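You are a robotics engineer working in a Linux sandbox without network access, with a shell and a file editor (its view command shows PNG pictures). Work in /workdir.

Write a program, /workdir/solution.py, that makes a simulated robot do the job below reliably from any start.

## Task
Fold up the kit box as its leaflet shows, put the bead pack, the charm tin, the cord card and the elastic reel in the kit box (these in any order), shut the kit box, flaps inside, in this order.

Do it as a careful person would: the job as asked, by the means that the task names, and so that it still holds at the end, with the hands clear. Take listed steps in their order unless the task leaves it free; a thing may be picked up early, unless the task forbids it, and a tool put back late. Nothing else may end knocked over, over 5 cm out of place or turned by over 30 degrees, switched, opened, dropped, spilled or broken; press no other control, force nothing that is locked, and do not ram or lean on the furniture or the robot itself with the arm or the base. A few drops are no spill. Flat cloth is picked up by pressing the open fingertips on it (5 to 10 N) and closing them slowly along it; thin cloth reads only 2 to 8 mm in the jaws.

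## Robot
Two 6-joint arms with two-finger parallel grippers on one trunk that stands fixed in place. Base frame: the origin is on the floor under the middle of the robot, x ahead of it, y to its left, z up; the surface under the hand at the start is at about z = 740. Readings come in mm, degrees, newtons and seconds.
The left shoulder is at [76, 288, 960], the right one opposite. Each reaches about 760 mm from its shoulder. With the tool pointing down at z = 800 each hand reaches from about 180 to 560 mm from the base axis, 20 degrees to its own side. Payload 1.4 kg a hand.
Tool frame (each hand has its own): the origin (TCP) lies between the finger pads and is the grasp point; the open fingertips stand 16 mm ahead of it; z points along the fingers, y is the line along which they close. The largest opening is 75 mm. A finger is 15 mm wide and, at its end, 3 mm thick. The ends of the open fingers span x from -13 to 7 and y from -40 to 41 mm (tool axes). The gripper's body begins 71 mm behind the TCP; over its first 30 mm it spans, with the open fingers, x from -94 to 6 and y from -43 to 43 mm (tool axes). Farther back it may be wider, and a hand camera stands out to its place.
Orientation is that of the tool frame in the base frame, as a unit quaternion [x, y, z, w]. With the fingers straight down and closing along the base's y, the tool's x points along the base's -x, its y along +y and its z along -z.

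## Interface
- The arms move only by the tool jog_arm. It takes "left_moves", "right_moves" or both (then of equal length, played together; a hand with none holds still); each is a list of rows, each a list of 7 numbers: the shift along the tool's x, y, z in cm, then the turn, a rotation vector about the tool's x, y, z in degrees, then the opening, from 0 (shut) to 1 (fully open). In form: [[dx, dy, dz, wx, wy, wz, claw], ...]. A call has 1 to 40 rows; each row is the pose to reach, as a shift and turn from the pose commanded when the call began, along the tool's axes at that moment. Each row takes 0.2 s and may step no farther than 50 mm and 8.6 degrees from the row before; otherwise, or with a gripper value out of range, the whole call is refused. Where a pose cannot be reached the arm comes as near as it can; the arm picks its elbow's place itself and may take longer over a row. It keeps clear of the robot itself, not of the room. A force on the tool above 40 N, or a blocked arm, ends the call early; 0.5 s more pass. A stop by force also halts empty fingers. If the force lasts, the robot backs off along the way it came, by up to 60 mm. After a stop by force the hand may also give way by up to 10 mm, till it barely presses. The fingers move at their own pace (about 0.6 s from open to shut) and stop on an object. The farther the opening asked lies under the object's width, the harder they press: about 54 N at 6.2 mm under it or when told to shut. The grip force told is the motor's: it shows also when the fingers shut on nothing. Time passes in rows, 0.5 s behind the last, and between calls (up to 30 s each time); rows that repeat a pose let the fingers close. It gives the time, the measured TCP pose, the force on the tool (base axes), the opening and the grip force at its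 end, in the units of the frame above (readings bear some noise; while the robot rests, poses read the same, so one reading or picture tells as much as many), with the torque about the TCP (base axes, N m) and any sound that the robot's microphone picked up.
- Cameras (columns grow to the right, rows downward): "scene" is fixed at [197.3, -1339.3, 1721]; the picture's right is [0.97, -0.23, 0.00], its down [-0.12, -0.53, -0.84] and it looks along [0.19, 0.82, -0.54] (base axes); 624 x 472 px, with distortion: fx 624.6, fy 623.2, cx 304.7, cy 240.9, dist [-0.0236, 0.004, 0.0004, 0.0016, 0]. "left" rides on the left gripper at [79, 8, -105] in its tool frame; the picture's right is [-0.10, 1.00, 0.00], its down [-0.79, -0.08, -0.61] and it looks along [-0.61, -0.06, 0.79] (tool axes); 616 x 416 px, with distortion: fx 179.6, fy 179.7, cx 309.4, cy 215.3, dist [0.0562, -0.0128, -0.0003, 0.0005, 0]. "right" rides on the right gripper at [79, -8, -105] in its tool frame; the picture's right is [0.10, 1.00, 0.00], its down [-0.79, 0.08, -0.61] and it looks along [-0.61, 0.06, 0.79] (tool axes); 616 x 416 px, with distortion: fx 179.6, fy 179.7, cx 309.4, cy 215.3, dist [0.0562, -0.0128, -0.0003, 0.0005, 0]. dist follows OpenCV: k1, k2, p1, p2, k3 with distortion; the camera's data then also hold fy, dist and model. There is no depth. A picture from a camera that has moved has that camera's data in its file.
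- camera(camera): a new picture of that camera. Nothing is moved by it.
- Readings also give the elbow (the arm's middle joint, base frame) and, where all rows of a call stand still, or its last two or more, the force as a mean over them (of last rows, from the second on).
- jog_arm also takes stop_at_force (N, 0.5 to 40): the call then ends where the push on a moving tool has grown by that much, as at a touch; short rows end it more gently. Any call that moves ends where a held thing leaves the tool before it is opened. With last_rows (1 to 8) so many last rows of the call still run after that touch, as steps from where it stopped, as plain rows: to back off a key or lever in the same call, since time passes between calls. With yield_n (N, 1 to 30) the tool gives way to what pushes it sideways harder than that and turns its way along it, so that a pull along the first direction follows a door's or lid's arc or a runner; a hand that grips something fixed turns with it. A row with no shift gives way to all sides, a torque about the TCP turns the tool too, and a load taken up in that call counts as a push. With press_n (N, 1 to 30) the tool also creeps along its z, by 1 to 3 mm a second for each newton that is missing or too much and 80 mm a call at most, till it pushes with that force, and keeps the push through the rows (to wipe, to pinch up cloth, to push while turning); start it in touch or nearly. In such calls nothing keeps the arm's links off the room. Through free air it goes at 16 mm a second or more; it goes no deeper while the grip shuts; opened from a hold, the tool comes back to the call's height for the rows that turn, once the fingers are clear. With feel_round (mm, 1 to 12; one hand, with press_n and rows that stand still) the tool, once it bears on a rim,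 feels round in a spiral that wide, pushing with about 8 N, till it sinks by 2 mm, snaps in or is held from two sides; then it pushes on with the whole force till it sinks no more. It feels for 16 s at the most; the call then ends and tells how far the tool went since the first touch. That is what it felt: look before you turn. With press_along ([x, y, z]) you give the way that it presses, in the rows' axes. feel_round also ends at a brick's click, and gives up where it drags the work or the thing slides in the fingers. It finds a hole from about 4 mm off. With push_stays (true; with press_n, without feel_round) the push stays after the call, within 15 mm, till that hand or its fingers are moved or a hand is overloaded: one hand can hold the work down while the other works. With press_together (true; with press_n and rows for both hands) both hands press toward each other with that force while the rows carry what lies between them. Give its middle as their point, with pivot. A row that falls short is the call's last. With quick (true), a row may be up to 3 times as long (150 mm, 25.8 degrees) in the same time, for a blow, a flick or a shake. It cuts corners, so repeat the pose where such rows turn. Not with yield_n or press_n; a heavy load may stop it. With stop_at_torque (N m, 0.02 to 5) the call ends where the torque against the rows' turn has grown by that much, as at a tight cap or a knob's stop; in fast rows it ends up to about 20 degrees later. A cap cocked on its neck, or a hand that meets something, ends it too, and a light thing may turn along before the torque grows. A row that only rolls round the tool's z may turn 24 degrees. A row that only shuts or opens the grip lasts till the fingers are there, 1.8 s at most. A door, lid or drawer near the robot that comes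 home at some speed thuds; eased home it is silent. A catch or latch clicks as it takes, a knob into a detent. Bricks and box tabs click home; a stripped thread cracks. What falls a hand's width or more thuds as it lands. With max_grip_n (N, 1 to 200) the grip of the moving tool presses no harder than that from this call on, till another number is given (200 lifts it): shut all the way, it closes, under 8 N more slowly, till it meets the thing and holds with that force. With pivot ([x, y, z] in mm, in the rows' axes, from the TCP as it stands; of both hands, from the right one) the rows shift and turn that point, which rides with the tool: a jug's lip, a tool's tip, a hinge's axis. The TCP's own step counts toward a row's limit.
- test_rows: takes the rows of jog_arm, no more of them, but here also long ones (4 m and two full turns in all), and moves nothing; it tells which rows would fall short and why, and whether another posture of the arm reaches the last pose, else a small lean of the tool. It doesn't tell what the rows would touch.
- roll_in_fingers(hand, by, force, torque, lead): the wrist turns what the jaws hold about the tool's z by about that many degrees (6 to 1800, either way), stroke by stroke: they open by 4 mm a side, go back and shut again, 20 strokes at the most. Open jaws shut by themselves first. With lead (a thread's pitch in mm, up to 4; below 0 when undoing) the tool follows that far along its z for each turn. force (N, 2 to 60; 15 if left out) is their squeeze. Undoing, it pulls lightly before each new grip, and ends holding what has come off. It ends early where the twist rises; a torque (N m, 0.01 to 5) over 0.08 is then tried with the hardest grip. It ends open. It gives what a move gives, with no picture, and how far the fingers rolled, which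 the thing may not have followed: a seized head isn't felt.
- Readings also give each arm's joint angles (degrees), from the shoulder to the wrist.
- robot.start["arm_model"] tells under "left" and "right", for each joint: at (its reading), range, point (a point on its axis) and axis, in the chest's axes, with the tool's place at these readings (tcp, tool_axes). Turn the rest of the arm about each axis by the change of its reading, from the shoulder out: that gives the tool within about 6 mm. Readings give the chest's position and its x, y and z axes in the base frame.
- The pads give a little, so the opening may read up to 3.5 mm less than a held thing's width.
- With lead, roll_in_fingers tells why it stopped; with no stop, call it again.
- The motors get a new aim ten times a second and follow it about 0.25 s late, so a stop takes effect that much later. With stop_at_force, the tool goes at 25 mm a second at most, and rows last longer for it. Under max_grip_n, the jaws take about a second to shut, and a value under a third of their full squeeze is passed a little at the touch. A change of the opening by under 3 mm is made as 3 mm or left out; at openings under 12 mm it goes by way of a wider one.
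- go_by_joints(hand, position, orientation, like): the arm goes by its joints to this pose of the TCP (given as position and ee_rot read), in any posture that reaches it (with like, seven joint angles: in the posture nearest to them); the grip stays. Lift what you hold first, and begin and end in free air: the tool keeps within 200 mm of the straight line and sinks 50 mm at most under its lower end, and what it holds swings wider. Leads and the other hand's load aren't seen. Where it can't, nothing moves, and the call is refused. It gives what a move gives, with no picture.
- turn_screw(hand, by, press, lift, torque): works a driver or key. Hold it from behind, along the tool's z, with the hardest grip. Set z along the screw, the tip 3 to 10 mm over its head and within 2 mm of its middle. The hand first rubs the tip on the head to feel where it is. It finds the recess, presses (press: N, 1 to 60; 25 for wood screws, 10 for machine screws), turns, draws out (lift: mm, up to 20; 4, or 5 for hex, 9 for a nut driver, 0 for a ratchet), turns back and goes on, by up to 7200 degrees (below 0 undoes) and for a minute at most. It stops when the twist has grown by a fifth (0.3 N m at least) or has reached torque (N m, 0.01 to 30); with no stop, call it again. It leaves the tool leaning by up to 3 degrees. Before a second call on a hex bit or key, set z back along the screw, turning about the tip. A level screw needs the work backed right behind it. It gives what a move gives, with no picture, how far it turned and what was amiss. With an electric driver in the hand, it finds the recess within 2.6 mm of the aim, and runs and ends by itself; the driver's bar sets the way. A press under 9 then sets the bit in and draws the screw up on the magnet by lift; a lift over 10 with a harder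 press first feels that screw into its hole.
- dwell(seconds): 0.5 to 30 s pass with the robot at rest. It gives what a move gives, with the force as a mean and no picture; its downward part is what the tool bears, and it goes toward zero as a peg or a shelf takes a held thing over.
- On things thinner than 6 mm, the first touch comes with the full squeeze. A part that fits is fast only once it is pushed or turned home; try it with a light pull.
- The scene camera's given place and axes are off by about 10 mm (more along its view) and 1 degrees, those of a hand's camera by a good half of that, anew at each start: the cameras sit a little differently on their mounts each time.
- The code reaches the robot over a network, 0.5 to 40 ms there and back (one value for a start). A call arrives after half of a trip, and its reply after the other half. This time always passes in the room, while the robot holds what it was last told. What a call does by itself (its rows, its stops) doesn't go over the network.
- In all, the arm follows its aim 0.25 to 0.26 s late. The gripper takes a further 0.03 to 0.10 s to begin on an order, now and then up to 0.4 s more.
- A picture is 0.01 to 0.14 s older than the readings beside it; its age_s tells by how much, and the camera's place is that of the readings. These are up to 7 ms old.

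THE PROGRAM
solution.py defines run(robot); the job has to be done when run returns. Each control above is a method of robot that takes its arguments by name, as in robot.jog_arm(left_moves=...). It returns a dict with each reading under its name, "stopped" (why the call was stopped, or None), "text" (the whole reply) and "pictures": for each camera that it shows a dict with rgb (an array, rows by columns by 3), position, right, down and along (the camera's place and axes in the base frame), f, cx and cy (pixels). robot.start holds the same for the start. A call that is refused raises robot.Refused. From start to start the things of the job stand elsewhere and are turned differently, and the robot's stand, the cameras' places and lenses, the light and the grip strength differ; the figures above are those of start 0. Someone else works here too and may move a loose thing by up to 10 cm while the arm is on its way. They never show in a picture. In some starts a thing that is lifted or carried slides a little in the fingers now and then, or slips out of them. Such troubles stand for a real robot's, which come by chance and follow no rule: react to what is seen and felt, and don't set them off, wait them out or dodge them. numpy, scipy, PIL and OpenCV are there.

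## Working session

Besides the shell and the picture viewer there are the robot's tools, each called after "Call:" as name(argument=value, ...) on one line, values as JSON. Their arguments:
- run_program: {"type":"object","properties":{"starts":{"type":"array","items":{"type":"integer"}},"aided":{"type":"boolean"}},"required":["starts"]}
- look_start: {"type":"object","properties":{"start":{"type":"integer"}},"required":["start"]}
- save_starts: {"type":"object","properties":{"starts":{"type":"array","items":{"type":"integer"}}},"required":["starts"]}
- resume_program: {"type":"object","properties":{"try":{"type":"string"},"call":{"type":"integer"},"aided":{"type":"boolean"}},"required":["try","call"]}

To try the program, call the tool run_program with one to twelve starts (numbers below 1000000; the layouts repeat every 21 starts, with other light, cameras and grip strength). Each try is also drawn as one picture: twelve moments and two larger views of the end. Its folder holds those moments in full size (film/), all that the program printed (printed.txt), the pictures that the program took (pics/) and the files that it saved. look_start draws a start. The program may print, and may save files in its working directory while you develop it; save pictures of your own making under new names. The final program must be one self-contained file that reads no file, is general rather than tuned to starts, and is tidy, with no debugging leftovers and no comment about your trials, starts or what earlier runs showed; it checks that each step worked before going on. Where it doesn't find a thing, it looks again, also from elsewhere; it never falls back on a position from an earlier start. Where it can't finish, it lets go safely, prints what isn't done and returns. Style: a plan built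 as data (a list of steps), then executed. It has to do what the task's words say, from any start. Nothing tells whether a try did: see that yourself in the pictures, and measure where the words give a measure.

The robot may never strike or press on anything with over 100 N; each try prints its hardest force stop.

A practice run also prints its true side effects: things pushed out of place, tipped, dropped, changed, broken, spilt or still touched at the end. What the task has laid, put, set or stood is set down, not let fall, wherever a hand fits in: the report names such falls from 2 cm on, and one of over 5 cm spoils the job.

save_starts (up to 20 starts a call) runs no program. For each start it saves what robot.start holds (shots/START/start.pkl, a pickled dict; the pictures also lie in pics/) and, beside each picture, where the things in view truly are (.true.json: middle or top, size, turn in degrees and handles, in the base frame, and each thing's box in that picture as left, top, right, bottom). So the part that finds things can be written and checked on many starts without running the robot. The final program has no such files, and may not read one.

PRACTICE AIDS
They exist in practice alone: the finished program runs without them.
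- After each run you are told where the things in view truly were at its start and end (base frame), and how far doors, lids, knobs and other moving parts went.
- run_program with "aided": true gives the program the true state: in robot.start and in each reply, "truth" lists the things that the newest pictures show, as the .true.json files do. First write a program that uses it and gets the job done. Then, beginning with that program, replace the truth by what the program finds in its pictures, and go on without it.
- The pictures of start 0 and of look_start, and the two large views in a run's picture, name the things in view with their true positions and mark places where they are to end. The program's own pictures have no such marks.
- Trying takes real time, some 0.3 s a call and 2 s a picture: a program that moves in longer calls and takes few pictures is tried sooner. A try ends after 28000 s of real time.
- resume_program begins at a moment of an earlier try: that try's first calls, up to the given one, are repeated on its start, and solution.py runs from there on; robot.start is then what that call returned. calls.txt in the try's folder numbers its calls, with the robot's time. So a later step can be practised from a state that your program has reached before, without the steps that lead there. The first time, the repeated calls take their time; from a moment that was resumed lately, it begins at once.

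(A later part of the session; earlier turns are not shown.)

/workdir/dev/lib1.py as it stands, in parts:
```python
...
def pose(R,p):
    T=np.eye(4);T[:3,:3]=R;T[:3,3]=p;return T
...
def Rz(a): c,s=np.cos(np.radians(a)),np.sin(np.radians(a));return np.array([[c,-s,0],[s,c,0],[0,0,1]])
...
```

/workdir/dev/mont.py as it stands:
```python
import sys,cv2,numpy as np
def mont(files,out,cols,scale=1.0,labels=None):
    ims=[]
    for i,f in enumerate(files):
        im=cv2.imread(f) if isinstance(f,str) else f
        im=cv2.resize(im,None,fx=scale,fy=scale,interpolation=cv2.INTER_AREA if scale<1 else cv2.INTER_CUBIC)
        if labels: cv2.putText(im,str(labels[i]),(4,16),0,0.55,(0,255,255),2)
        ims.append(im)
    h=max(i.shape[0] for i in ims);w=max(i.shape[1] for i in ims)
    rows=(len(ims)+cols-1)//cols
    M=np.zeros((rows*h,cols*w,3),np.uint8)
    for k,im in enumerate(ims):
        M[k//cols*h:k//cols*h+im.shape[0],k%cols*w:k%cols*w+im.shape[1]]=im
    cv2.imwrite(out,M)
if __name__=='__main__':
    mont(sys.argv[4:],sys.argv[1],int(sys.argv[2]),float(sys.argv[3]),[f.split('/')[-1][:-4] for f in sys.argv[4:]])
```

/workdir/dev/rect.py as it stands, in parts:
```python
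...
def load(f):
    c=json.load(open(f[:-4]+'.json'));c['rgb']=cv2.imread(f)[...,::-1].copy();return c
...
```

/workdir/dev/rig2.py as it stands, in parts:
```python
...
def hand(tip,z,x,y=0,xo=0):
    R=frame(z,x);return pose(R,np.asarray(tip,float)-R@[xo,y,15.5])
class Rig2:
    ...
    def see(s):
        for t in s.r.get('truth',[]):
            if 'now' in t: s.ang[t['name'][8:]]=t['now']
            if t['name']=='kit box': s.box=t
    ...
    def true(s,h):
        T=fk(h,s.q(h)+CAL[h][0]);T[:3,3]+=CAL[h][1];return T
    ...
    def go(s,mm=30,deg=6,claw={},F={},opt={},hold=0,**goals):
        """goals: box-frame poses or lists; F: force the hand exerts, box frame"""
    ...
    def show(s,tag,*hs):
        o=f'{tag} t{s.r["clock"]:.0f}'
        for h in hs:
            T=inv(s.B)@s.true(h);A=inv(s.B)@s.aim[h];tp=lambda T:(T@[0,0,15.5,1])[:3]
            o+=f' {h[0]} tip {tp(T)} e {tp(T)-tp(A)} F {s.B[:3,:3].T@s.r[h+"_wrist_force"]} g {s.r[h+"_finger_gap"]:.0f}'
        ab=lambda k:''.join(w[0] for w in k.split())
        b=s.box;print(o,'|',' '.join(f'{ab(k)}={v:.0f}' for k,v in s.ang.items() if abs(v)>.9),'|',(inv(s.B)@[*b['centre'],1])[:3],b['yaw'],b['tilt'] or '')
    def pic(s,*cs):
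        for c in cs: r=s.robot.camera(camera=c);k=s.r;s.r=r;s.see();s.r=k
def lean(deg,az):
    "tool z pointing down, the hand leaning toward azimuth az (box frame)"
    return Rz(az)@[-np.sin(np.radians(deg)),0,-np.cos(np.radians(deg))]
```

View /workdir/start0/pics/000_scene.png

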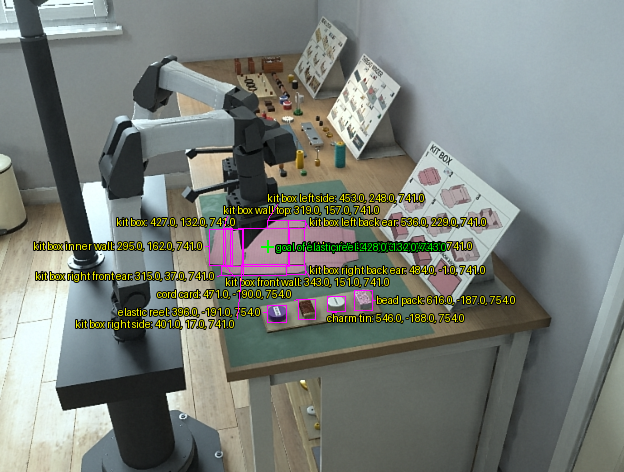

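View /workdir/dev/template.png

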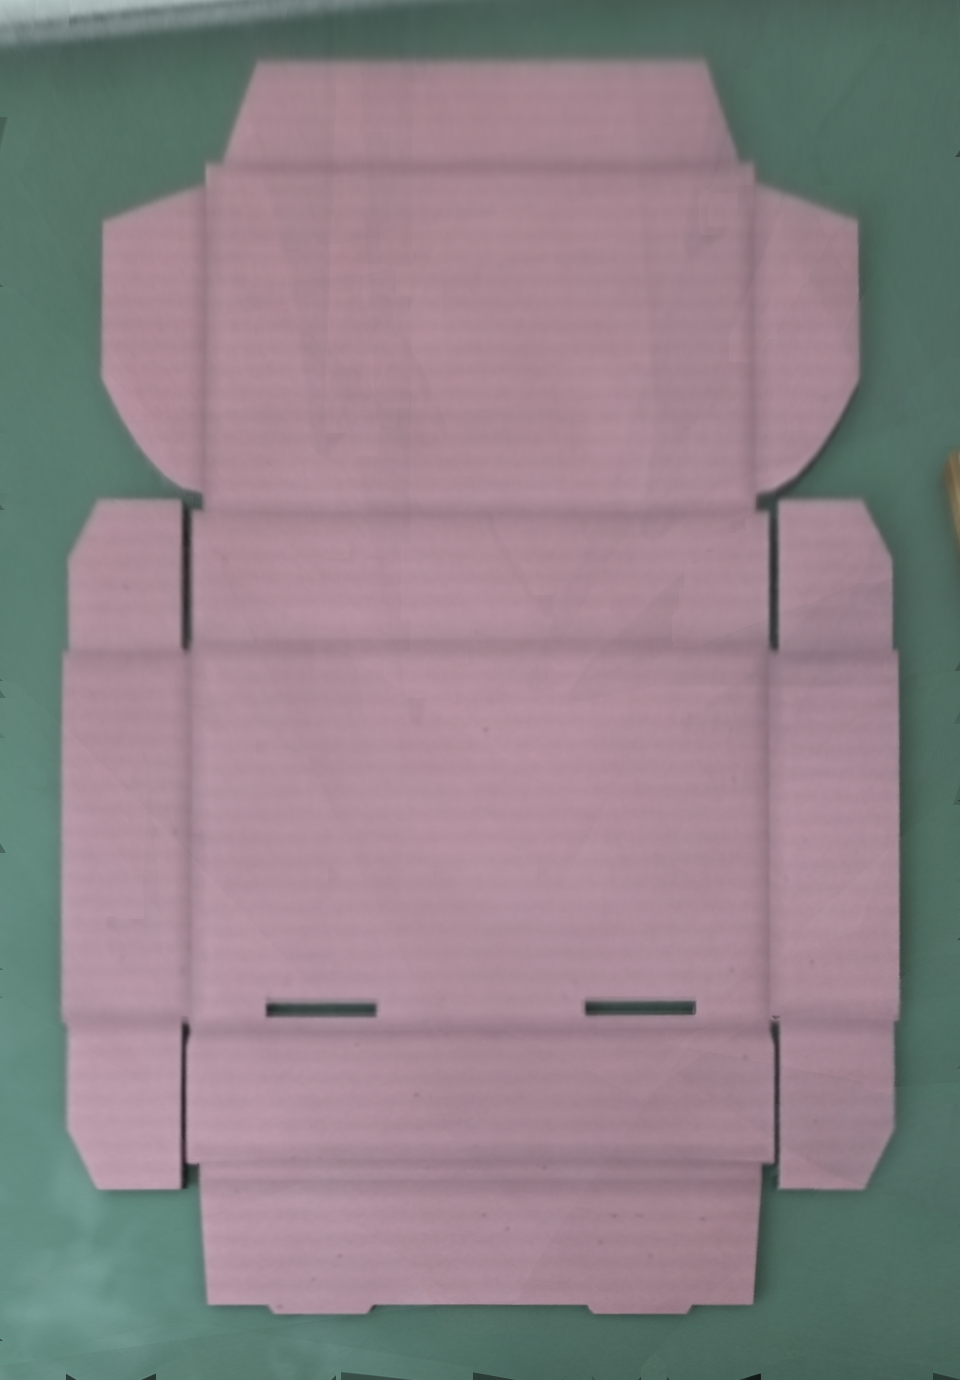

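```bash
cd /workdir; cat dev/e7.py; echo ------; cat dev/e8.py; echo -----; cat runs/010_start19/printed.txt | head -70; cat dev/last.sh; ls v; ls shots; ls shots/0 shots/0/pics
```

```text
def run(robot):
    g=Rig2(robot);X=[0,-1,0]
    H=lambda z:hand([60,0,z],lean(35,0),X)
    Lh=lambda px,z,phi=12:hand([px,0,z],lean(phi,0),[1,0,0],0,6.5);N=12
    g.go(left=Lh(-155,60),right=H(80),claw=dict(left=0,right=0))
    g.go(right=H(10),left=Lh(-152,8));g.go(right=H(2),left=Lh(-150,0),F=dict(right=[0,0,-20],left=[0,0,-3]),mm=5)
    g.go(left=Lh(-141,0),F=dict(left=[3,0,-3]),mm=3)
    g.go(left=Lh(-141,0),F=dict(left=[N,0,-3]),mm=3,hold=1)
    for a,n in[(10,1),(20,1),(28,.8),(36,.6),(45,.4),(52,.3)]:
        g.go(left=Lh(-96.5-44*np.cos(np.radians(a)),43*np.sin(np.radians(a))),F=dict(left=[N*n,0,0]),mm=4);g.show(f'up{a}','left')
    g.go(left=[Lh(-150,20),Lh(-150,4,-30)]);g.show('off','left')
    arc=lambda a,r:Lh(-96.5-r*np.cos(np.radians(a))-1,1+r*np.sin(np.radians(a)),-30)
    g.go(left=arc(6,30),mm=6);g.show('under','left')
    for top in(60,90,110,130,150,170):
        g.go(left=[arc(a,28) for a in range(20,top+1,10)],mm=8,hold=1,F=dict(left=[5*np.sin(np.radians(top)),0,5*np.cos(np.radians(top))]));g.show(f'fold{top}','left')
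        if top==130: g.pic('left','right')
        g.go(left=[arc(a,30) for a in range(top,9,-20)]+[arc(10,30)],mm=15);g.show(f'  back','left')
    g.r=robot.dwell(seconds=25);g.see();g.show('wait');g.pic('left','right')
------
def run(robot):
    g=Rig2(robot);X=[0,-1,0]
    for h,o,s,N in[('left','right',-1,8),('right','left',1,6)]:
        az=0 if s<0 else 180
        H=lambda z:hand([-s*40,0,z],lean(35,az),X)
        def Lh(r,z,phi): 
            T=hand([s*r,0,z],lean(phi,az),X);T[:3,3]+=T[:3,1]*np.sign(T[0,1])*s*2;return T
        g.go(**{h:Lh(155,90,0),o:H(90)},claw=dict(left=0,right=0))
        g.go(**{h:Lh(150,8,0),o:H(10)});g.go(**{h:Lh(148,0,0),o:H(2)},F={o:[0,0,-16],h:[0,0,-3]},mm=5)
        g.go(**{h:Lh(140,0,0)},F={h:[-3*s,0,-3]},mm=3)
        g.go(**{h:Lh(140,0,0)},F={h:[-N*s,0,-3]},mm=3)
        for a in(10,20,30,38):
            c,n=np.cos(np.radians(a)),np.sin(np.radians(a));p=min(a/5,4)
            g.go(**{h:Lh(96.5+43*c,43*n,a*.9)},F={h:[-s*(N*c+p*n),0,p*c-N*n]},mm=4,deg=5);g.show(f'up{a}',h)
        g.go(**{h:[Lh(152,20,20),Lh(152,4,-35)]});g.show('off',h)
        if g.ang[h+' side']>2:
            arc=lambda a,r:Lh(96.5+r*np.cos(np.radians(a)),1+r*np.sin(np.radians(a)),-35)
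            g.go(**{h:arc(3,33)},mm=6);g.show('under',h)
            for top in((60,90,110,130,150,170) if s<0 else (125,)):
                g.go(**{h:[arc(a,28) for a in range(20,top+1,10)]},mm=8,hold=1,F={h:[-s*5*np.sin(np.radians(top)),0,5*np.cos(np.radians(top))]});g.show(f'fold{top}',h)
                if top==130: g.pic('left','right')
                g.go(**{h:[arc(a,30) for a in range(top,9,-20)]+[arc(10,33)]},mm=15);g.show(f'  back',h)
            g.r=robot.dwell(seconds=20);g.see();g.show('wait')
        g.go(**{h:Lh(165,90,-20),o:H(90)})
    g.pic('left','right')
-----
up10 t9 l tip [-140.5   -5.5    6. ] e [ 5.7 -5.5 -2.8] F [-12.1   1.3  -3.3] g 0 | ls=6 | [-0.  0.  1.] -93.0 
up20 t10 l tip [-80.7 -12.8  21.9] e [ 63.5 -12.8   5.8] F [-0.9 -5.1 -1.5] g 0 |  | [-0.  0.  1.] -93.0 
up28 t11 l tip [-85.5  -5.5  27.6] e [56.2 -5.5  6.1] F [ 1.8  2.7 -2.9] g 0 |  | [-0.  0.  1.] -93.0 
up36 t12 l tip [-94.8  -3.2  30.5] e [43.7 -3.2  3.9] F [ 0.2 -0.2 -1.9] g 0 |  | [-0.  0.  1.] -93.0 
up45 t13 l tip [-104.5   -3.1   34.1] e [29.4 -3.1  2.3] F [-1.3 -2.8 -2.1] g 0 |  | [-0.  0.  1.] -93.0 
up52 t14 l tip [-107.4   -2.1   36.5] e [22.5 -2.1  1.2] F [ 0.2  0.7 -2.4] g 0 |  | [-0.  0.  1.] -93.0 
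off t16 l tip [-154.8   -0.9    2.6] e [ 0.9 -0.9  1.8] F [ 2.  -5.9  2.3] g 0 |  | [-0.  0.  1.] -93.0 
under t17 l tip [-137.1    2.5    2.9] e [-4.2  2.5  2. ] F [-3.2  4.5 -0.8] g 0 |  | [-0.  0.  1.] -93.0 
fold60 t19 l tip [-96.6   0.8  37.3] e [20.5  0.8 15.3] F [-1.4  3.9 -0.7] g 0 |  | [-0.  0.  1.] -93.0 
  back t20 l tip [-130.9   -0.8    5.5] e [ 1.8 -0.8  2.6] F [ 2.  -6.   2.7] g 0 |  | [-0.  0.  1.] -93.0 
fold90 t23 l tip [-84.   -4.7  33.8] e [19.1 -4.7  8.1] F [-0.8  3.9 -1.8] g 0 |  | [-0.  0.  1.] -93.0 
  back t24 l tip [-131.4    0.9    5.2] e [1.3 0.9 2.2] F [ 1.6 -3.7  2.1] g 0 |  | [-0.  0.  1.] -93.0 
fold110 t27 l tip [-78.   -8.4  22.8] e [15.6 -8.4 -1.2] F [-0.4  2.2 -1.2] g 0 |  | [-0.  0.  1.] -93.0 
  back t29 l tip [-130.4   -1.3    5.5] e [ 2.2 -1.3  2.5] F [ 1.4 -5.4  2.9] g 0 |  | [-0.  0.  1.] -93.0 
fold130 t32 l tip [-76.5 -10.3  12.4] e [  8.6 -10.3  -6.8] F [-0.6  1.1  1.9] g 0 |  | [-0.  0.  1.] -93.0 
  back t34 l tip [-130.7    0.1    5.3] e [2.  0.1 2.4] F [ 2.1 -5.8  2.8] g 0 |  | [-0.  0.  1.] -93.0 
fold150 t38 l tip [-78.1 -11.    5.1] e [  0.8 -11.   -6.7] F [-2.6  0.5  4.7] g 0 |  | [-0.  0.  1.] -93.0 
  back t40 l tip [-132.4   -0.9    5.4] e [ 0.3 -0.9  2.4] F [ 2.6 -4.5  2.5] g 0 |  | [-0.  0.  1.] -93.0 
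fold170 t44 l tip [-88.2 -11.4   3. ] e [-12.7 -11.4   0.3] F [-6.  -5.4 13.4] g 0 |  | [-0.  0.  1.] -93.0 
  back t47 l tip [-131.3    0.2    5.2] e [1.4 0.2 2.2] F [ 2.3 -5.9  2.9] g 0 |  | [-0.  0.  1.] -93.0 
wait t72 |  | [-0.  0.  1.] -93.0 
#!/bin/bash
# montage of the pictures of the newest run: last.sh cols scale [first [count]]
d=$(ls -d /workdir/runs/* | tail -1); python3 /workdir/dev/mont.py /workdir/v/a.png ${1:-3} ${2:-0.8} $(ls $d/pics/*.png | tail -n +$((4+${3:-0})) | head -${4:-12})
a.png
b.png
0
1
10
11
12
13
14
15
16
17
18
19
2
3
4
5
6
7
8
9
shots/0:
pics
start.pkl

shots/0/pics:
000_left.json
000_left.png
000_left.true.json
000_right.json
000_right.png
000_right.true.json
000_scene.json
000_scene.png
000_scene.true.json
```

```bash
cd /workdir; cat runs/011_start19/printed.txt | head -60; ls runs/011_start19 runs/011_start19/pics; cat runs/011_start19/calls.txt | head -30; python3 -c "
import json
d=json.load(open('shots/19/pics/000_left.true.json'))
for t in (d if isinstance(d,list) else d.get('things',d))[:6]: print(t)
"
```

```text
up10 t8 l tip [-137.5   -6.5    6.7] e [ 3.4 -6.5 -1.1] F [-10.4  -6.5  -0.2] g 0 | ls=9 | [-0.  0.  1.] -93.0 
up20 t9 l tip [-134.7   -6.5   16.1] e [ 4.1 -6.5  0.7] F [-12.7 -10.6   0.1] g 0 | ls=22 | [-0.  0.  1.] -93.0 
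up30 t10 l tip [-131.5   -6.5   23.2] e [ 4.  -6.5  0.8] F [-10.7  -7.    1. ] g 0 | ls=32 | [-0.  0.  1.] -93.0 
up38 t11 l tip [-92.4  -7.7  19.4] e [39.7 -7.7 -8.2] F [ -4.8 -11.1   1.8] g 0 | ls=13 | [-0.  0.  1.] -93.0 
off t14 l tip [-153.6   -0.3    2.6] e [ 0.  -0.3 -0.3] F [ 0.8 -7.7  2.3] g 0 | ls=13 | [-0.  0.  1.] -93.0 
under t16 l tip [-135.5    0.     0.9] e [-4.4  0.  -0.6] F [-3.2  8.9 -2.5] g 0 | ls=13 | [-0.  0.  1.] -93.0 
fold60 t17 l tip [-110.8    0.3   30.9] e [1.3 0.3 6.8] F [-6.   3.1 -1.4] g 0 | ls=65 | [-0.  0.  1.] -93.0 
  back t19 l tip [-133.2    2.1    6.1] e [-2.5  2.1  0.5] F [ 1.8 -7.9  1.7] g 0 | ls=30 | [-0.  0.  1.] -93.0 
fold90 t21 l tip [-95.1   1.   26.8] e [ 3.1  1.  -1. ] F [-5.3  5.5 -2. ] g 0 | ls=93 | [-0.  0.  1.] -93.0 
  back t23 l tip [-130.5   -1.     4.8] e [ 0.1 -1.  -0.8] F [ 1.8 -7.1  1.7] g 0 | ls=46 | [-0.  0.  1.] -93.0 
fold110 t26 l tip [-95.3  -3.2  18.3] e [-6.7 -3.2 -7.9] F [-7.7  5.3 -1.6] g 0 | ls=93 | [-0.  0.  1.] -93.0 
  back t28 l tip [-130.8   -1.1    4.4] e [-0.2 -1.1 -1.2] F [  1.5 -10.1   1.4] g 0 | ls=48 | [1.  0.1 1. ] -93.0 
fold130 t31 l tip [-97.2  -8.4   3.9] e [-17.1  -8.4 -17.4] F [-6.8 -4.3  2.4] g 0 | ls=73 | [1.  0.1 1. ] -93.0 
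  back t33 l tip [-129.5   -2.2    4.9] e [ 1.1 -2.2 -0.7] F [ 1.2 -2.   0.6] g 0 | ls=48 | [1.  0.1 1. ] -93.0 
fold150 t36 l tip [-96.2  -8.6   0.1] e [-22.4  -8.6 -13.7] F [-8.8  2.   4.2] g 0 | ls=74 | [1.  0.1 1. ] -93.0 
  back t39 l tip [-131.4   -0.1    4.9] e [-0.8 -0.1 -0.7] F [ 1.8 -5.4  1.3] g 0 | ls=48 | [1.  0.1 1. ] -93.0 
fold170 t43 l tip [-96.3  -8.1  -1.2] e [-25.7  -8.1  -5.9] F [-8.3 -1.6  9.3] g 0 | ls=74 | [1.  0.1 1. ] -93.0 
  back t45 l tip [-131.5   -1.8    4.9] e [-0.8 -1.8 -0.7] F [ 2.1 -9.5  2.5] g 0 | ls=48 | [0.9 1.1 1. ] -93.0 
wait t66 | ls=48 | [0.9 1.1 1. ] -93.0 
up10 t74 r tip [139.4  -5.6   8.9] e [-1.4 -5.6  1.1] F [11.5 -7.6 -1.1] g 0 | rs=11 ls=48 | [ 2.  -0.9  1. ] -93.0 
up20 t75 r tip [101.9 -10.4  23.2] e [-36.9 -10.4   7.9] F [  9.2 -10.8  -0.2] g 0 | ls=48 | [ 2.  -0.9  1. ] -93.0 
Traceback (most recent call last):
  File "solution.py", line 162, in run
    g.go(**{h:Lh(96.5+43*c,43*n,a*.9)},F={h:[-s*(N*c+p*n),0,p*c-N*n]},mm=4,deg=5);g.show(f'up{a}',h)
    ~~~~^^^^^^^^^^^^^^^^^^^^^^^^^^^^^^^^^^^^^^^^^^^^^^^^^^^^^^^^^^^^^^^^^^^^^^^^^
  File "solution.py", line 107, in go
    if sl.min()<0: raise Exception(f'unreachable {h} {q}')
                   ^^^^^^^^^^^^^^^^^^^^^^^^^^^^^^^^^^^^^^^
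Exception: unreachable right [ 35.2  85.    9.6  95.9 107.   39.5]
runs/011_start19:
calls.txt
film
film.png
pics
printed.txt
solution.py

runs/011_start19/pics:
000_left.json
000_left.png
000_right.json
000_right.png
000_scene.json
000_scene.png
024_left.json
024_left.png
025_right.json
025_right.png
1 2.9 s jog_arm
2 4.0 s jog_arm
3 4.9 s jog_arm
4 6.0 s jog_arm
5 6.8 s jog_arm
6 7.9 s jog_arm
7 9.0 s jog_arm
8 10.1 s jog_arm
9 11.1 s jog_arm
10 14.2 s jog_arm
11 15.5 s jog_arm
12 17.4 s jog_arm
13 18.8 s jog_arm
14 21.1 s jog_arm
15 22.8 s jog_arm
16 25.6 s jog_arm
17 27.5 s jog_arm
18 30.6 s jog_arm
19 30.6 s camera
20 30.7 s camera
21 32.8 s jog_arm
22 36.3 s jog_arm
23 38.7 s jog_arm
24 42.6 s jog_arm
25 45.2 s jog_arm
26 65.7 s dwell
27 67.5 s jog_arm
28 69.2 s jog_arm
29 70.3 s jog_arm
30 71.2 s jog_arm
{'name': 'kit box', 'centre': [462.0, 67.0, 741.0], 'size': [193.0, 128.0, 3.0], 'yaw': -93.0, 'tilt': 0, 'foot_top_z': [740.0, 743.0], 'box': [270, 186, 354, 231]}
{'name': 'bead pack', 'centre': [333.0, -183.0, 754.0], 'size': [58.0, 30.0, 17.0], 'yaw': -81.0, 'tilt': 0, 'foot_top_z': [746.0, 763.0], 'box': [167, 162, 205, 185]}
{'name': 'kit box inside', 'top': [464.0, 67.0, 743.0], 'size': [166.0, 91.0], 'yaw': -93.0}
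{'name': 'charm tin', 'centre': [402.0, -173.0, 754.0], 'size': [43.0, 43.0, 17.0], 'yaw': -81.0, 'tilt': 0, 'foot_top_z': [746.0, 763.0], 'box': [195, 192, 219, 212]}
{'name': 'cord card', 'centre': [476.0, -162.0, 754.0], 'size': [62.0, 32.0, 17.0], 'yaw': -81.0, 'tilt': 0, 'foot_top_z': [746.0, 763.0], 'box': [209, 218, 238, 233]}
{'name': 'elastic reel', 'centre': [550.0, -151.0, 754.0], 'size': [46.0, 46.0, 16.0], 'yaw': -81.0, 'tilt': 0, 'foot_top_z': [746.0, 762.0]}
```

```bash
cd /workdir; cat > dev/e9.py <<'EOF'
def run(robot):
    g=Rig2(robot);X=[0,-1,0]
    h,o,s,N='left','right',-1,8
    az=0
    H=lambda z:hand([40,0,z],lean(35,az),X)
    def Lh(r,z,phi): 
        T=hand([s*r,0,z],lean(phi,az),X);T[:3,3]+=T[:3,1]*np.sign(T[0,1])*s*2;return T
    g.go(**{h:Lh(155,90,0),o:H(90)},claw=dict(left=0,right=0))
    g.go(**{h:Lh(150,8,0),o:H(10)});g.go(**{h:Lh(148,0,0),o:H(2)},F={o:[0,0,-20],h:[0,0,-3]},mm=5)
    g.go(**{h:Lh(140,0,0)},F={h:[-3*s,0,-3]},mm=3)
    g.go(**{h:Lh(140,0,0)},F={h:[-N*s,0,-3]},mm=3)
    for a in(10,20,30):
        c,n=np.cos(np.radians(a)),np.sin(np.radians(a));p=min(a/5,4)
        g.go(**{h:Lh(96.5+43*c,43*n,a*.9)},F={h:[-s*(N*c+p*n),0,p*c-N*n]},mm=4,deg=5);g.show(f'up{a}',h)
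    g.go(**{h:[Lh(152,20,20),Lh(152,4,-35)]});g.show('off',h)
    arc=lambda a,r,l=-35:Lh(96.5+r*np.cos(np.radians(a)),1+r*np.sin(np.radians(a)),l)
    g.go(**{h:arc(3,33)},mm=6);g.show('under',h)
    g.go(**{h:[arc(a,33) for a in range(20,91,10)]},mm=8,hold=1,F={h:[4,0,0]});g.show(f'fold90',h)
    for f in (7,10,14):
        g.go(**{h:arc(92,33)},hold=1,F={h:[f,0,0]});g.show(f'push{f}',h)
    g.pic('left','right','scene')
    g.go(**{h:[arc(60,33),arc(20,33)]},mm=10);g.show('back',h)
    # other side: low finger lean
    g.r=robot.dwell(seconds=2);g.see();g.show('wait')
EOF
cat dev/lib1.py dev/rig2.py dev/e9.py > solution.py
```

```text
(no output)
```

Call:
run_program(starts=[19], aided=true)

```text
start 19: the program ran to its end; ended at 24 s after 19 calls; force stops 0; side effects: kit box is still touched; kit box left side is still touched; picture: runs/012_start19/film.png
truly, at the start (base frame, mm): kit box middle [462.0, 67.0, 741.0], turned -93.0 degrees; bead pack middle [333.0, -183.0, 754.0], turned -81.0 degrees; kit box inside top [464.0, 67.0, 743.0], turned -93.0 degrees; charm tin middle [402.0, -173.0, 754.0], turned -81.0 degrees; cord card middle [476.0, -162.0, 754.0], turned -81.0 degrees; elastic reel middle [550.0, -151.0, 754.0], turned -81.0 degrees; beige goods board middle [442.0, -167.0, 743.0], turned -81.0 degrees; kit box inner wall middle [327.0, 74.0, 741.0], turned to 0.0 degrees (shut 90.0, open 0.0); kit box wall top middle [351.0, 73.0, 741.0], turned to -0.0 degrees (shut 90.0, open 0.0); kit box front wall middle [376.0, 72.0, 741.0], turned to -0.0 degrees (shut 90.0, open 0.0); kit box right front ear middle [367.0, -46.0, 741.0], turned to -0.0 degrees (shut 90.0, open 0.0); kit box left front ear middle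 [381.0, 190.0, 741.0], turned to -0.0 degrees (shut 90.0, open 0.0); kit box right side middle [455.0, -51.0, 741.0], turned to 0.0 degrees (shut 90.0, open 0.0); kit box left side middle [469.0, 185.0, 741.0], turned to 0.0 degrees (shut 90.0, open 0.0); kit box right back ear middle [540.0, -56.0, 741.0], turned to 0.0 degrees (shut 90.0, open 0.0); kit box back wall middle [548.0, 62.0, 741.0], turned to -0.0 degrees (shut 90.0, open 0.0)
truly, at the end (base frame, mm): kit box middle [462.0, 67.0, 741.0], turned -93.0 degrees; bead pack middle [333.0, -183.0, 754.0], turned -81.0 degrees; kit box inside top [464.0, 67.0, 743.0], turned -93.0 degrees; charm tin middle [402.0, -173.0, 754.0], turned -81.0 degrees; cord card middle [476.0, -162.0, 754.0], turned -81.0 degrees; elastic reel middle [550.0, -151.0, 754.0], turned -81.0 degrees; kit box left side middle [469.0, 182.0, 752.0], turned to 28.7 degrees (shut 90.0, open 0.0); kit box right side middle [455.0, -51.0, 741.0], turned to 0.0 degrees (shut 90.0, open 0.0); kit box left back ear middle [554.0, 177.0, 752.0], turned to 0.0 degrees (shut 90.0, open 0.0); kit box left front ear middle [381.0, 187.0, 752.0], turned to 0.0 degrees (shut 90.0, open 0.0); kit box front wall middle [376.0, 72.0, 741.0], turned to 0.0 degrees (shut 90.0, open 0.0); kit box right front ear middle [368.0, -46.0, 742.0], turned to -0.0 degrees (shut 90.0, open 0.0); kit box back wall middle [548.0, 62.0, 741.0], turned to 0.0 degrees (shut 90.0, open 0.0); kit box right back ear middle [540.0, -56.0, 741.0], turned to 0.0 degrees (shut 90.0, open 0.0); kit box wall top middle [352.0, 73.0, 742.0], turned to -0.0 degrees (shut 90.0, open 0.0); kit box inner wall middle [327.0, 74.0, 742.0], turned to -0.0 degrees (shut 90.0,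 open 0.0)
truly, parts that move: kit box inner wall turns from 90 (shut) to 0 (open) degrees: 0 at the start, 0 to 0 on the way, -0 at the end; kit box wall top turns from 90 (shut) to 0 (open) degrees: -0 at the start, -0 to -0 on the way, -0 at the end; kit box front wall turns from 90 (shut) to 0 (open) degrees: -0 at the start, -0 to -0 on the way, 0 at the end; kit box right front ear turns from 90 (shut) to 0 (open) degrees: -0 at the start, -0 to -0 on the way, -0 at the end; kit box left front ear turns from 90 (shut) to 0 (open) degrees: -0 at the start, -0 to -0 on the way, 0 at the end; kit box right side turns from 90 (shut) to 0 (open) degrees: 0 at the start, 0 to 0 on the way, 0 at the end; kit box left side turns from 90 (shut) to 0 (open) degrees: 0 at the start, 0 to 114.3 on the way, 28.7 at the end; kit box right back ear turns from 90 (shut) to 0 (open) degrees: 0 at the start, 0 to 0 on the way, 0 at the end
up10 t8 l tip [-137.4   -4.9    7.8] e [ 3.4 -4.9  0. ] F [-10.1  -8.7  -0.7] g 0 | ls=10 | [-0.  0.  1.] -93.0 
up20 t9 l tip [-135.2   -4.4   15.1] e [ 3.6 -4.4 -0.2] F [-8.8  0.5 -1.2] g 0 | ls=20 | [-0.  0.  1.] -93.0 
up30 t11 l tip [-131.4   -4.6   23. ] e [ 4.1 -4.6  0.6] F [-14.2 -11.1   1.8] g 0 | ls=32 | [-0.  0.  1.] -93.0 
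off t14 l tip [-154.2   -0.6    2.4] e [-0.6 -0.6 -0.4] F [ 2.5 -7.   2. ] g 0 | ls=11 | [-0.  0.  1.] -93.0 
under t15 l tip [-136.6   -1.3    0.9] e [-5.5 -1.3 -0.7] F [-4.8  5.5 -1.4] g 0 | ls=11 | [-0.  0.  1.] -93.0 
fold90 t17 l tip [-98.3  -1.2  32.2] e [-0.2 -1.2 -0.7] F [-4.8  5.9 -1.7] g 0 | ls=88 | [-0.  0.  1.] -93.0 
push7 t18 l tip [-80.2  -4.   38.4] e [16.8 -4.   5.6] F [-2.6 -3.  -0.7] g 0 | ls=114 | [-0.  0.  1.] -93.0 
push10 t19 l tip [-55.   -9.3  48.6] e [42.  -9.3 15.8] F [-1.2  7.9 -2.3] g 0 | ls=56 | [-0.  0.  1.] -93.0 
push14 t20 l tip [-39.  -13.4  57. ] e [ 58.  -13.4  24.2] F [-0.8  2.1  0. ] g 0 | ls=56 | [-0.  0.  1.] -93.0 
back t22 l tip [-123.4    1.    16.7] e [5.7 1.  5.6] F [ 1.5 -2.5  2.1] g 0 | ls=29 | [-0.  0.  1.] -93.0 
wait t24 | ls=29 | [-0.  0.  1.] -93.0
```

```bash
cd /workdir
cat > dev/e10.py <<'EOF'
def run(robot):
    g=Rig2(robot);X=[0,-1,0]
    def P(dx,dy,a,z):
        M=pose(Rz(a),[dx,dy,0])
        return dict(left=M@hand([-75,0,z],lean(15,180),X),right=M@hand([75,0,z],lean(15,0),X))
    g.go(**P(0,0,0,80),claw=dict(left=0,right=0));g.go(**P(0,0,0,10))
    F=dict(left=[0,0,-6],right=[0,0,-6])
    g.go(**P(0,0,0,2),F=F,mm=5);g.show('down','left','right')
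    for k in range(1,7):
        g.go(**P(-12*k,-10*k,7*k,2),F=F,mm=8);g.show(f'drag{k}','left','right')
    g.go(**P(-72,-60,42,80));g.show('up')
EOF
cat dev/lib1.py dev/rig2.py dev/e10.py > solution.py
python3 - <<'EOF'
import json,glob,numpy as np,cv2
img=np.full((4*330,5*330,3),255,np.uint8)
import sys
for s in range(20):
    d={}
    for c in('scene','left','right'):
        for t in json.load(open(f'shots/{s}/pics/000_{c}.true.json')): d[t['name']]=t
    o=np.array([(s%5)*330,(s//5)*330])
    px=lambda p:(o+[165+(100-p[1])*.33,310-(p[0]-100)*.38*.87]).astype(int)
    def poly(c,yaw,pts,col):
        a=np.radians(yaw);R=np.array([[np.cos(a),-np.sin(a)],[np.sin(a),np.cos(a)]])
        cv2.polylines(img,[np.array([px(c[:2]+R@p) for p in np.array(pts,float)])],True,col,1)
    b=d['kit box'];c=np.array(b['centre'])
    poly(c,b['yaw'],[(-91,-157),(91,-157),(96,-116),(139,-116),(139,113),(126,150),(126,206),(87,225),(74,260),(-74,260),(-87,225),(-126,206),(-126,150),(-139,113),(-139,-116),(-96,-116)],(200,0,200))
    poly(c,b['yaw'],[(-96,-64),(96,-64),(96,64),(-96,64)],(200,0,200))
    for n,t in d.items():
        if n.startswith('kit box') or 'centre' not in t: continue
        w,h=t['size'][0]/2,t['size'][1]/2
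        poly(np.array(t['centre']),t['yaw'],[(-w,-h),(w,-h),(w,h),(-w,h)],(0,100,0))
    for y in(300,-300): cv2.circle(img,tuple(px([60,y])),3,(0,0,0),-1)
    for x in(300,600): cv2.line(img,tuple(px([x,450])),tuple(px([x,-350])),(220,220,220))
    cv2.line(img,tuple(px([100,0])),tuple(px([850,0])),(220,220,220))
    cv2.putText(img,f"{s} {c[:2]} {b['yaw']}",tuple(o+[5,15]),0,.45,(0,0,0))
cv2.imwrite('v/a.png',img)
EOF
```

```text
Traceback (most recent call last):
  File "<stdin>", line 7, in <module>
TypeError: string indices must be integers, not 'str'
```

Call:
run_program(starts=[19], aided=true)

```text
start 19: the program crashed; ended at 8 s after 6 calls; force stops 0; side effects: kit box is still touched; picture: runs/013_start19/film.png
truly, at the start (base frame, mm): kit box middle [462.0, 67.0, 741.0], turned -93.0 degrees; bead pack middle [333.0, -183.0, 754.0], turned -81.0 degrees; kit box inside top [464.0, 67.0, 743.0], turned -93.0 degrees; charm tin middle [402.0, -173.0, 754.0], turned -81.0 degrees; cord card middle [476.0, -162.0, 754.0], turned -81.0 degrees; elastic reel middle [550.0, -151.0, 754.0], turned -81.0 degrees; beige goods board middle [442.0, -167.0, 743.0], turned -81.0 degrees; kit box inner wall middle [327.0, 74.0, 741.0], turned to 0.0 degrees (shut 90.0, open 0.0); kit box wall top middle [351.0, 73.0, 741.0], turned to -0.0 degrees (shut 90.0, open 0.0); kit box front wall middle [376.0, 72.0, 741.0], turned to -0.0 degrees (shut 90.0, open 0.0); kit box right front ear middle [367.0, -46.0, 741.0], turned to -0.0 degrees (shut 90.0, open 0.0); kit box left front ear middle [381.0, 190.0, 741.0], turned to -0.0 degrees (shut 90.0, open 0.0); kit box right side middle [455.0, -51.0, 741.0], turned to 0.0 degrees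 (shut 90.0, open 0.0); kit box left side middle [469.0, 185.0, 741.0], turned to 0.0 degrees (shut 90.0, open 0.0); kit box right back ear middle [540.0, -56.0, 741.0], turned to 0.0 degrees (shut 90.0, open 0.0); kit box back wall middle [548.0, 62.0, 741.0], turned to -0.0 degrees (shut 90.0, open 0.0)
truly, at the end (base frame, mm): kit box middle [452.0, 84.0, 741.0], turned -87.0 degrees; bead pack middle [333.0, -183.0, 754.0], turned -81.0 degrees; kit box inside top [454.0, 84.0, 743.0], turned -87.0 degrees; charm tin middle [402.0, -173.0, 754.0], turned -81.0 degrees; cord card middle [476.0, -162.0, 754.0], turned -81.0 degrees; elastic reel middle [550.0, -151.0, 754.0], turned -81.0 degrees; kit box left side middle [446.0, 202.0, 742.0], turned to 0.0 degrees (shut 90.0, open 0.0); kit box right side middle [459.0, -34.0, 742.0], turned to 0.0 degrees (shut 90.0, open 0.0); kit box left front ear middle [358.0, 197.0, 742.0], turned to 0.0 degrees (shut 90.0, open 0.0); kit box right front ear middle [371.0, -39.0, 742.0], turned to 0.0 degrees (shut 90.0, open 0.0); kit box right back ear middle [544.0, -29.0, 742.0], turned to 0.0 degrees (shut 90.0, open 0.0); kit box left back ear middle [531.0, 206.0, 742.0], turned to 0.0 degrees (shut 90.0, open 0.0); kit box front wall middle [367.0, 79.0, 742.0], turned to 0.0 degrees (shut 90.0, open 0.0); kit box back wall middle [538.0, 89.0, 742.0], turned to 0.0 degrees (shut 90.0, open 0.0); kit box wall top middle [342.0, 78.0, 742.0], turned to -0.0 degrees (shut 90.0, open 0.0); kit box inner wall middle [318.0, 76.0, 742.0], turned to -0.0 degrees (shut 90.0, open 0.0)
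truly, parts that move: kit box inner wall turns from 90 (shut) to 0 (open) degrees: 0 at the start, 0 to 0 on the way, -0 at the end; kit box wall top turns from 90 (shut) to 0 (open) degrees: -0 at the start, -0 to -0 on the way, -0 at the end; kit box front wall turns from 90 (shut) to 0 (open) degrees: -0 at the start, -0 to -0 on the way, 0 at the end; kit box right front ear turns from 90 (shut) to 0 (open) degrees: -0 at the start, -0 to -0 on the way, 0 at the end; kit box left front ear turns from 90 (shut) to 0 (open) degrees: -0 at the start, -0 to -0 on the way, 0 at the end; kit box right side turns from 90 (shut) to 0 (open) degrees: 0 at the start, 0 to 0 on the way, 0 at the end; kit box left side turns from 90 (shut) to 0 (open) degrees: 0 at the start, 0 to 0 on the way, 0 at the end; kit box right back ear turns from 90 (shut) to 0 (open) degrees: 0 at the start, 0 to 0 on the way, 0 at the end
down t5 l tip [-78.4  -6.4   0.8] e [-3.4 -6.4 -1.2] F [ 0.4 -2.9  7.8] g 0 r tip [78.4 -4.4 -0.1] e [ 3.4 -4.4 -2.1] F [0.9 0.3 7.9] g 0 |  | [-0.  0.  1.] -93.0 
drag1 t6 l tip [-82.1  -8.7   2. ] e [ 4.4 10.4 -0. ] F [2.8 8.1 2. ] g 0 r tip [76.7 -5.4  0.3] e [14.3 -4.5 -1.7] F [ 7.7 -7.5  7.8] g 0 |  | [-0.  0.  1.] -93.0 
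drag2 t7 l tip [-95.4 -24.5   2.2] e [ 1.4 13.7  0.2] F [1.9 8.8 3.2] g 0 r tip [67.6 -5.2  0.5] e [18.9 -3.4 -1.5] F [ 8.2 -8.4  7.4] g 0 |  | [-7.8 -4.4  1. ] -90.0 
drag3 t8 l tip [-106.4  -41.4    2.6] e [-0.4 15.5  0.6] F [1.2 6.8 2.4] g 0 r tip [56.  -4.1  0.6] e [22.  -1.  -1.4] F [ 9.8 -9.6  9. ] g 0 |  | [-16.5 -10.9   1. ] -87.0 
Traceback (most recent call last):
  File "solution.py", line 158, in run
    g.go(**P(-12*k,-10*k,7*k,2),F=F,mm=8);g.show(f'drag{k}','left','right')
    ~~~~^^^^^^^^^^^^^^^^^^^^^^^^^^^^^^^^^
  File "solution.py", line 107, in go
    if sl.min()<0: raise Exception(f'unreachable {h} {q}')
                   ^^^^^^^^^^^^^^^^^^^^^^^^^^^^^^^^^^^^^^^
Exception: unreachable right [36.4 85.7  9.8 75.9 74.  10.5]
```

View /workdir/v/a.png

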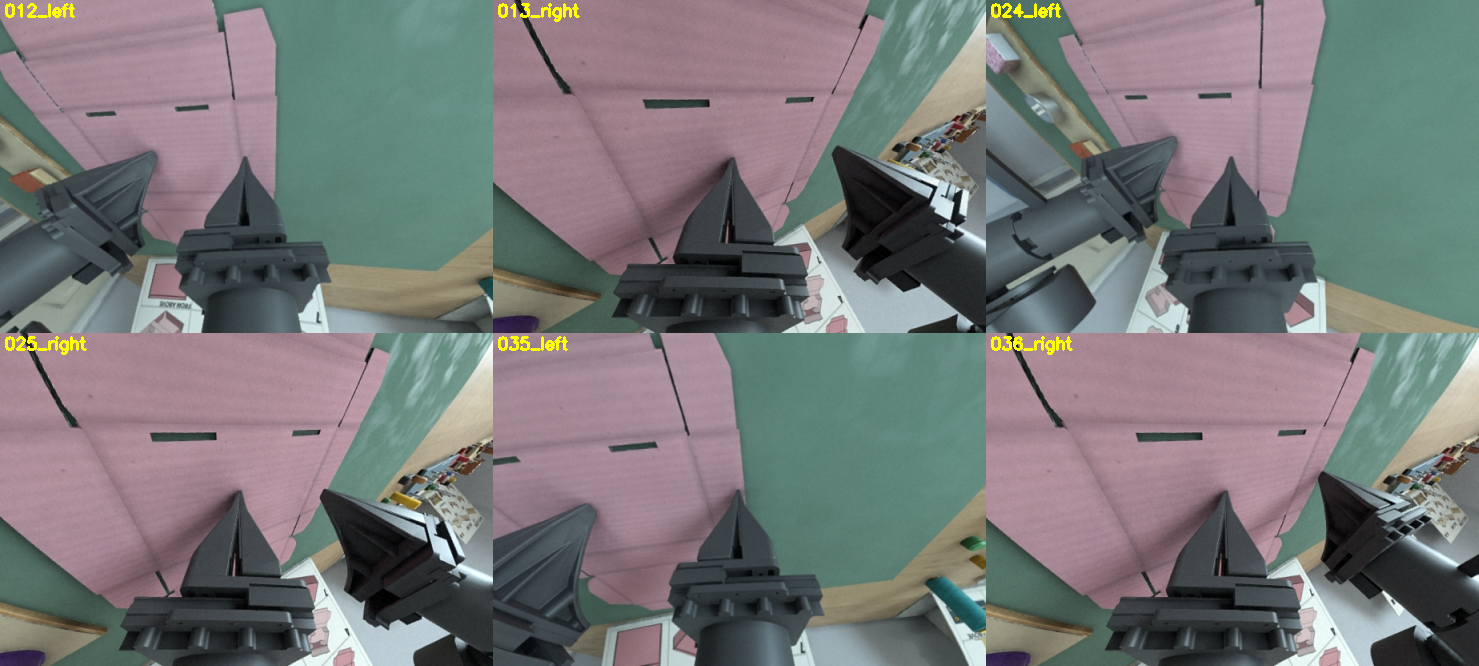

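```bash
cd /workdir; cat > dev/e10.py <<'EOF'
def run(robot):
    g=Rig2(robot);X=[0,-1,0]
    def P(dx,dy,a,z):
        M=pose(Rz(a),[dx,dy,0]);L=(M@[-75,0,z,1])[:3];R=(M@[75,0,z,1])[:3]
        return dict(left=hand(L,lean(20,210),X),right=hand(R,lean(20,-30),X))
    g.go(**P(0,0,0,80),claw=dict(left=0,right=0));g.go(**P(0,0,0,10))
    F=dict(left=[0,0,-5],right=[0,0,-5])
    g.go(**P(0,0,0,2),F=F,mm=5);g.show('down','left','right')
    for k in range(1,7):
        g.go(**P(-4*k,-18*k,-8*k,2),F=F,mm=8);g.show(f'drag{k}','left','right')
    g.go(**P(-24,-108,-48,80));g.show('up')
EOF
cat dev/lib1.py dev/rig2.py dev/e10.py > solution.py
cat > dev/lay.py <<'EOF'
import json,glob,numpy as np,cv2
img=np.full((4*300,5*330,3),255,np.uint8)
def things(s):
    d={}
    for c in('scene','left','right'):
        j=json.load(open(f'/workdir/shots/{s}/pics/000_{c}.true.json'))
        for t in (j if isinstance(j,list) else j['things']): d[t['name']]=t
    return d
for s in range(20):
    d=things(s)
    o=np.array([(s%5)*330,(s//5)*300])
    px=lambda p:(o+[165+(60-p[1])*.36,295-(p[0]-50)*.36]).astype(int)
    def poly(c,yaw,pts,col):
        a=np.radians(yaw);R=np.array([[np.cos(a),-np.sin(a)],[np.sin(a),np.cos(a)]])
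        cv2.polylines(img,[np.array([px(c[:2]+R@p) for p in np.array(pts,float)])],True,col,1)
    b=d['kit box'];c=np.array(b['centre'])
    poly(c,b['yaw'],[(-91,-157),(91,-157),(96,-116),(139,-116),(139,113),(126,150),(126,206),(87,225),(74,260),(-74,260),(-87,225),(-126,206),(-126,150),(-139,113),(-139,-116),(-96,-116)],(200,0,200))
    poly(c,b['yaw'],[(-96,-64),(96,-64),(96,64),(-96,64)],(200,0,200))
    for n,t in d.items():
        if n.startswith('kit box') or 'centre' not in t: continue
        w,h=t['size'][0]/2,t['size'][1]/2
        poly(np.array(t['centre']),t['yaw'],[(-w,-h),(w,-h),(w,h),(-w,h)],(0,100,0))
    for y in(300,-300): cv2.circle(img,tuple(px([60,y])),3,(0,0,0),-1)
    for x in(300,600): cv2.line(img,tuple(px([x,450])),tuple(px([x,-350])),(220,220,220))
    cv2.line(img,tuple(px([100,0])),tuple(px([850,0])),(220,220,220))
    cv2.putText(img,f"{s} {c[:2]} {b['yaw']}",tuple(o+[5,15]),0,.45,(0,0,0))
cv2.imwrite('/workdir/v/a.png',img)
EOF
python3 dev/lay.py
```

```text
(no output)
```

Call:
run_program(starts=[19], aided=true)

```text
start 19: the program ran to its end; ended at 13 s after 10 calls; force stops 0; side effects: kit box is still touched; picture: runs/014_start19/film.png
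truly, at the start (base frame, mm): kit box middle [462.0, 67.0, 741.0], turned -93.0 degrees; bead pack middle [333.0, -183.0, 754.0], turned -81.0 degrees; kit box inside top [464.0, 67.0, 743.0], turned -93.0 degrees; charm tin middle [402.0, -173.0, 754.0], turned -81.0 degrees; cord card middle [476.0, -162.0, 754.0], turned -81.0 degrees; elastic reel middle [550.0, -151.0, 754.0], turned -81.0 degrees; beige goods board middle [442.0, -167.0, 743.0], turned -81.0 degrees; kit box inner wall middle [327.0, 74.0, 741.0], turned to 0.0 degrees (shut 90.0, open 0.0); kit box wall top middle [351.0, 73.0, 741.0], turned to -0.0 degrees (shut 90.0, open 0.0); kit box front wall middle [376.0, 72.0, 741.0], turned to -0.0 degrees (shut 90.0, open 0.0); kit box right front ear middle [367.0, -46.0, 741.0], turned to -0.0 degrees (shut 90.0, open 0.0); kit box left front ear middle [381.0, 190.0, 741.0], turned to -0.0 degrees (shut 90.0, open 0.0); kit box right side middle [455.0, -51.0, 741.0], turned to 0.0 degrees (shut 90.0, open 0.0); kit box left side middle [469.0, 185.0, 741.0], turned to 0.0 degrees (shut 90.0, open 0.0); kit box right back ear middle [540.0, -56.0, 741.0], turned to 0.0 degrees (shut 90.0, open 0.0); kit box back wall middle [548.0, 62.0, 741.0], turned to -0.0 degrees (shut 90.0, open 0.0)
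truly, at the end (base frame, mm): kit box middle [399.0, 76.0, 742.0], turned -111.0 degrees; bead pack middle [329.0, -187.0, 754.0], turned -85.0 degrees; kit box inside top [401.0, 75.0, 743.0], turned -111.0 degrees; charm tin middle [399.0, -181.0, 754.0], turned -85.0 degrees; cord card middle [473.0, -174.0, 754.0], turned -85.0 degrees; elastic reel middle [548.0, -166.0, 754.0], turned -85.0 degrees; kit box left side middle [442.0, 186.0, 742.0], turned to 0.0 degrees (shut 90.0, open 0.0); kit box right front ear middle [275.0, -2.0, 742.0], turned to 0.0 degrees (shut 90.0, open 0.0); kit box front wall middle [320.0, 107.0, 742.0], turned to 0.0 degrees (shut 90.0, open 0.0); kit box right side middle [356.0, -34.0, 742.0], turned to 0.0 degrees (shut 90.0, open 0.0); kit box left front ear middle [361.0, 218.0, 742.0], turned to 0.0 degrees (shut 90.0, open 0.0); kit box wall top middle [296.0, 116.0, 742.0], turned to -0.0 degrees (shut 90.0, open 0.0); kit box inner wall middle [274.0, 125.0, 742.0], turned to -0.0 degrees (shut 90.0, open 0.0); kit box left back ear middle [522.0, 155.0, 742.0], turned to 0.0 degrees (shut 90.0, open 0.0); kit box back wall middle [479.0, 45.0, 741.0], turned to -0.0 degrees (shut 90.0, open 0.0); kit box right back ear middle [436.0, -65.0, 742.0], turned to 0.0 degrees (shut 90.0, open 0.0)
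truly, parts that move: kit box inner wall turns from 90 (shut) to 0 (open) degrees: 0 at the start, 0 to 0 on the way, -0 at the end; kit box wall top turns from 90 (shut) to 0 (open) degrees: -0 at the start, -0 to -0 on the way, -0 at the end; kit box front wall turns from 90 (shut) to 0 (open) degrees: -0 at the start, -0 to -0 on the way, 0 at the end; kit box right front ear turns from 90 (shut) to 0 (open) degrees: -0 at the start, -0 to -0 on the way, 0 at the end; kit box left front ear turns from 90 (shut) to 0 (open) degrees: -0 at the start, -0 to -0 on the way, 0 at the end; kit box right side turns from 90 (shut) to 0 (open) degrees: 0 at the start, 0 to 0 on the way, 0 at the end; kit box left side turns from 90 (shut) to 0 (open) degrees: 0 at the start, 0 to 0 on the way, 0 at the end; kit box right back ear turns from 90 (shut) to 0 (open) degrees: 0 at the start, 0 to 0 on the way, 0 at the end
down t5 l tip [-78.2  -5.7   1.9] e [-3.2 -5.7 -0.1] F [1.2 0.9 7.5] g 0 r tip [77.9 -4.4  0.9] e [ 2.9 -4.4 -1.1] F [-0.2  2.2  7.6] g 0 |  | [-0.  0.  1.] -93.0 
drag1 t6 l tip [-78.1  -5.4   2.8] e [0.2 2.1 0.8] F [0.8 4.2 4. ] g 0 r tip [74.5 -8.1  3. ] e [ 4.2 20.3  1. ] F [-0.4  6.3  3.3] g 0 |  | [-0.  0.  1.] -93.0 
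drag2 t7 l tip [-79.1  -7.3   3.4] e [1.  8.1 1.4] F [1.7 8.3 2.7] g 0 r tip [ 66.9 -35.4   3.4] e [ 2.8 21.3  1.4] F [-1.   4.8  2.8] g 0 |  | [ 0.2 -3.   1. ] -95.0 
drag3 t9 l tip [-79.5 -12.2   3.8] e [ 1.  11.3  1.8] F [0.7 5.3 2.6] g 0 r tip [ 59.2 -65.7   3.1] e [ 2.7 18.8  1.1] F [-1.9  4.6  2.7] g 0 |  | [ -1.5 -10.1   1. ] -97.0 
drag4 t10 l tip [-80.2 -23.9   3.5] e [-0.6  8.4  1.5] F [-0.5  4.2  3. ] g 0 r tip [ 47.  -92.4   2.9] e [-0.6 19.3  0.9] F [-2.2  6.8  1.1] g 0 |  | [ -2.5 -29.2   1. ] -103.0 
drag5 t11 l tip [-81.2 -34.1   3.4] e [-3.7  7.7  1.4] F [-1.4  4.4  3.4] g 0 r tip [  37.4 -111.1    3.3] e [-0.1 27.1  1.3] F [-2.2  6.6  1.8] g 0 |  | [ -4.7 -44.3   1. ] -106.0 
  !! ["right hand out of reach, approached as far as the arm can: row 3 (row 3: the arm would meet the robot's body; short by 7.0 mm and 0.0 degrees)"]
drag6 t12 l tip [-79.4 -40.    3.7] e [0. 0. 0.] F [-1.4  4.8  3.2] g 0 r tip [  31.8 -127.9    2.9] e [0. 0. 0.] F [-1.4  5.6  1.7] g 0 |  | [ -4.  -58.3   1. ] -111.0 
  !! ["right hand out of reach, approached as far as the arm can: row 1 (row 1: the arm would meet the robot's body; short by 34.0 mm and 2.0 degrees)"]
up t13 |  | [ -5.7 -63.4   2. ] -111.0
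```

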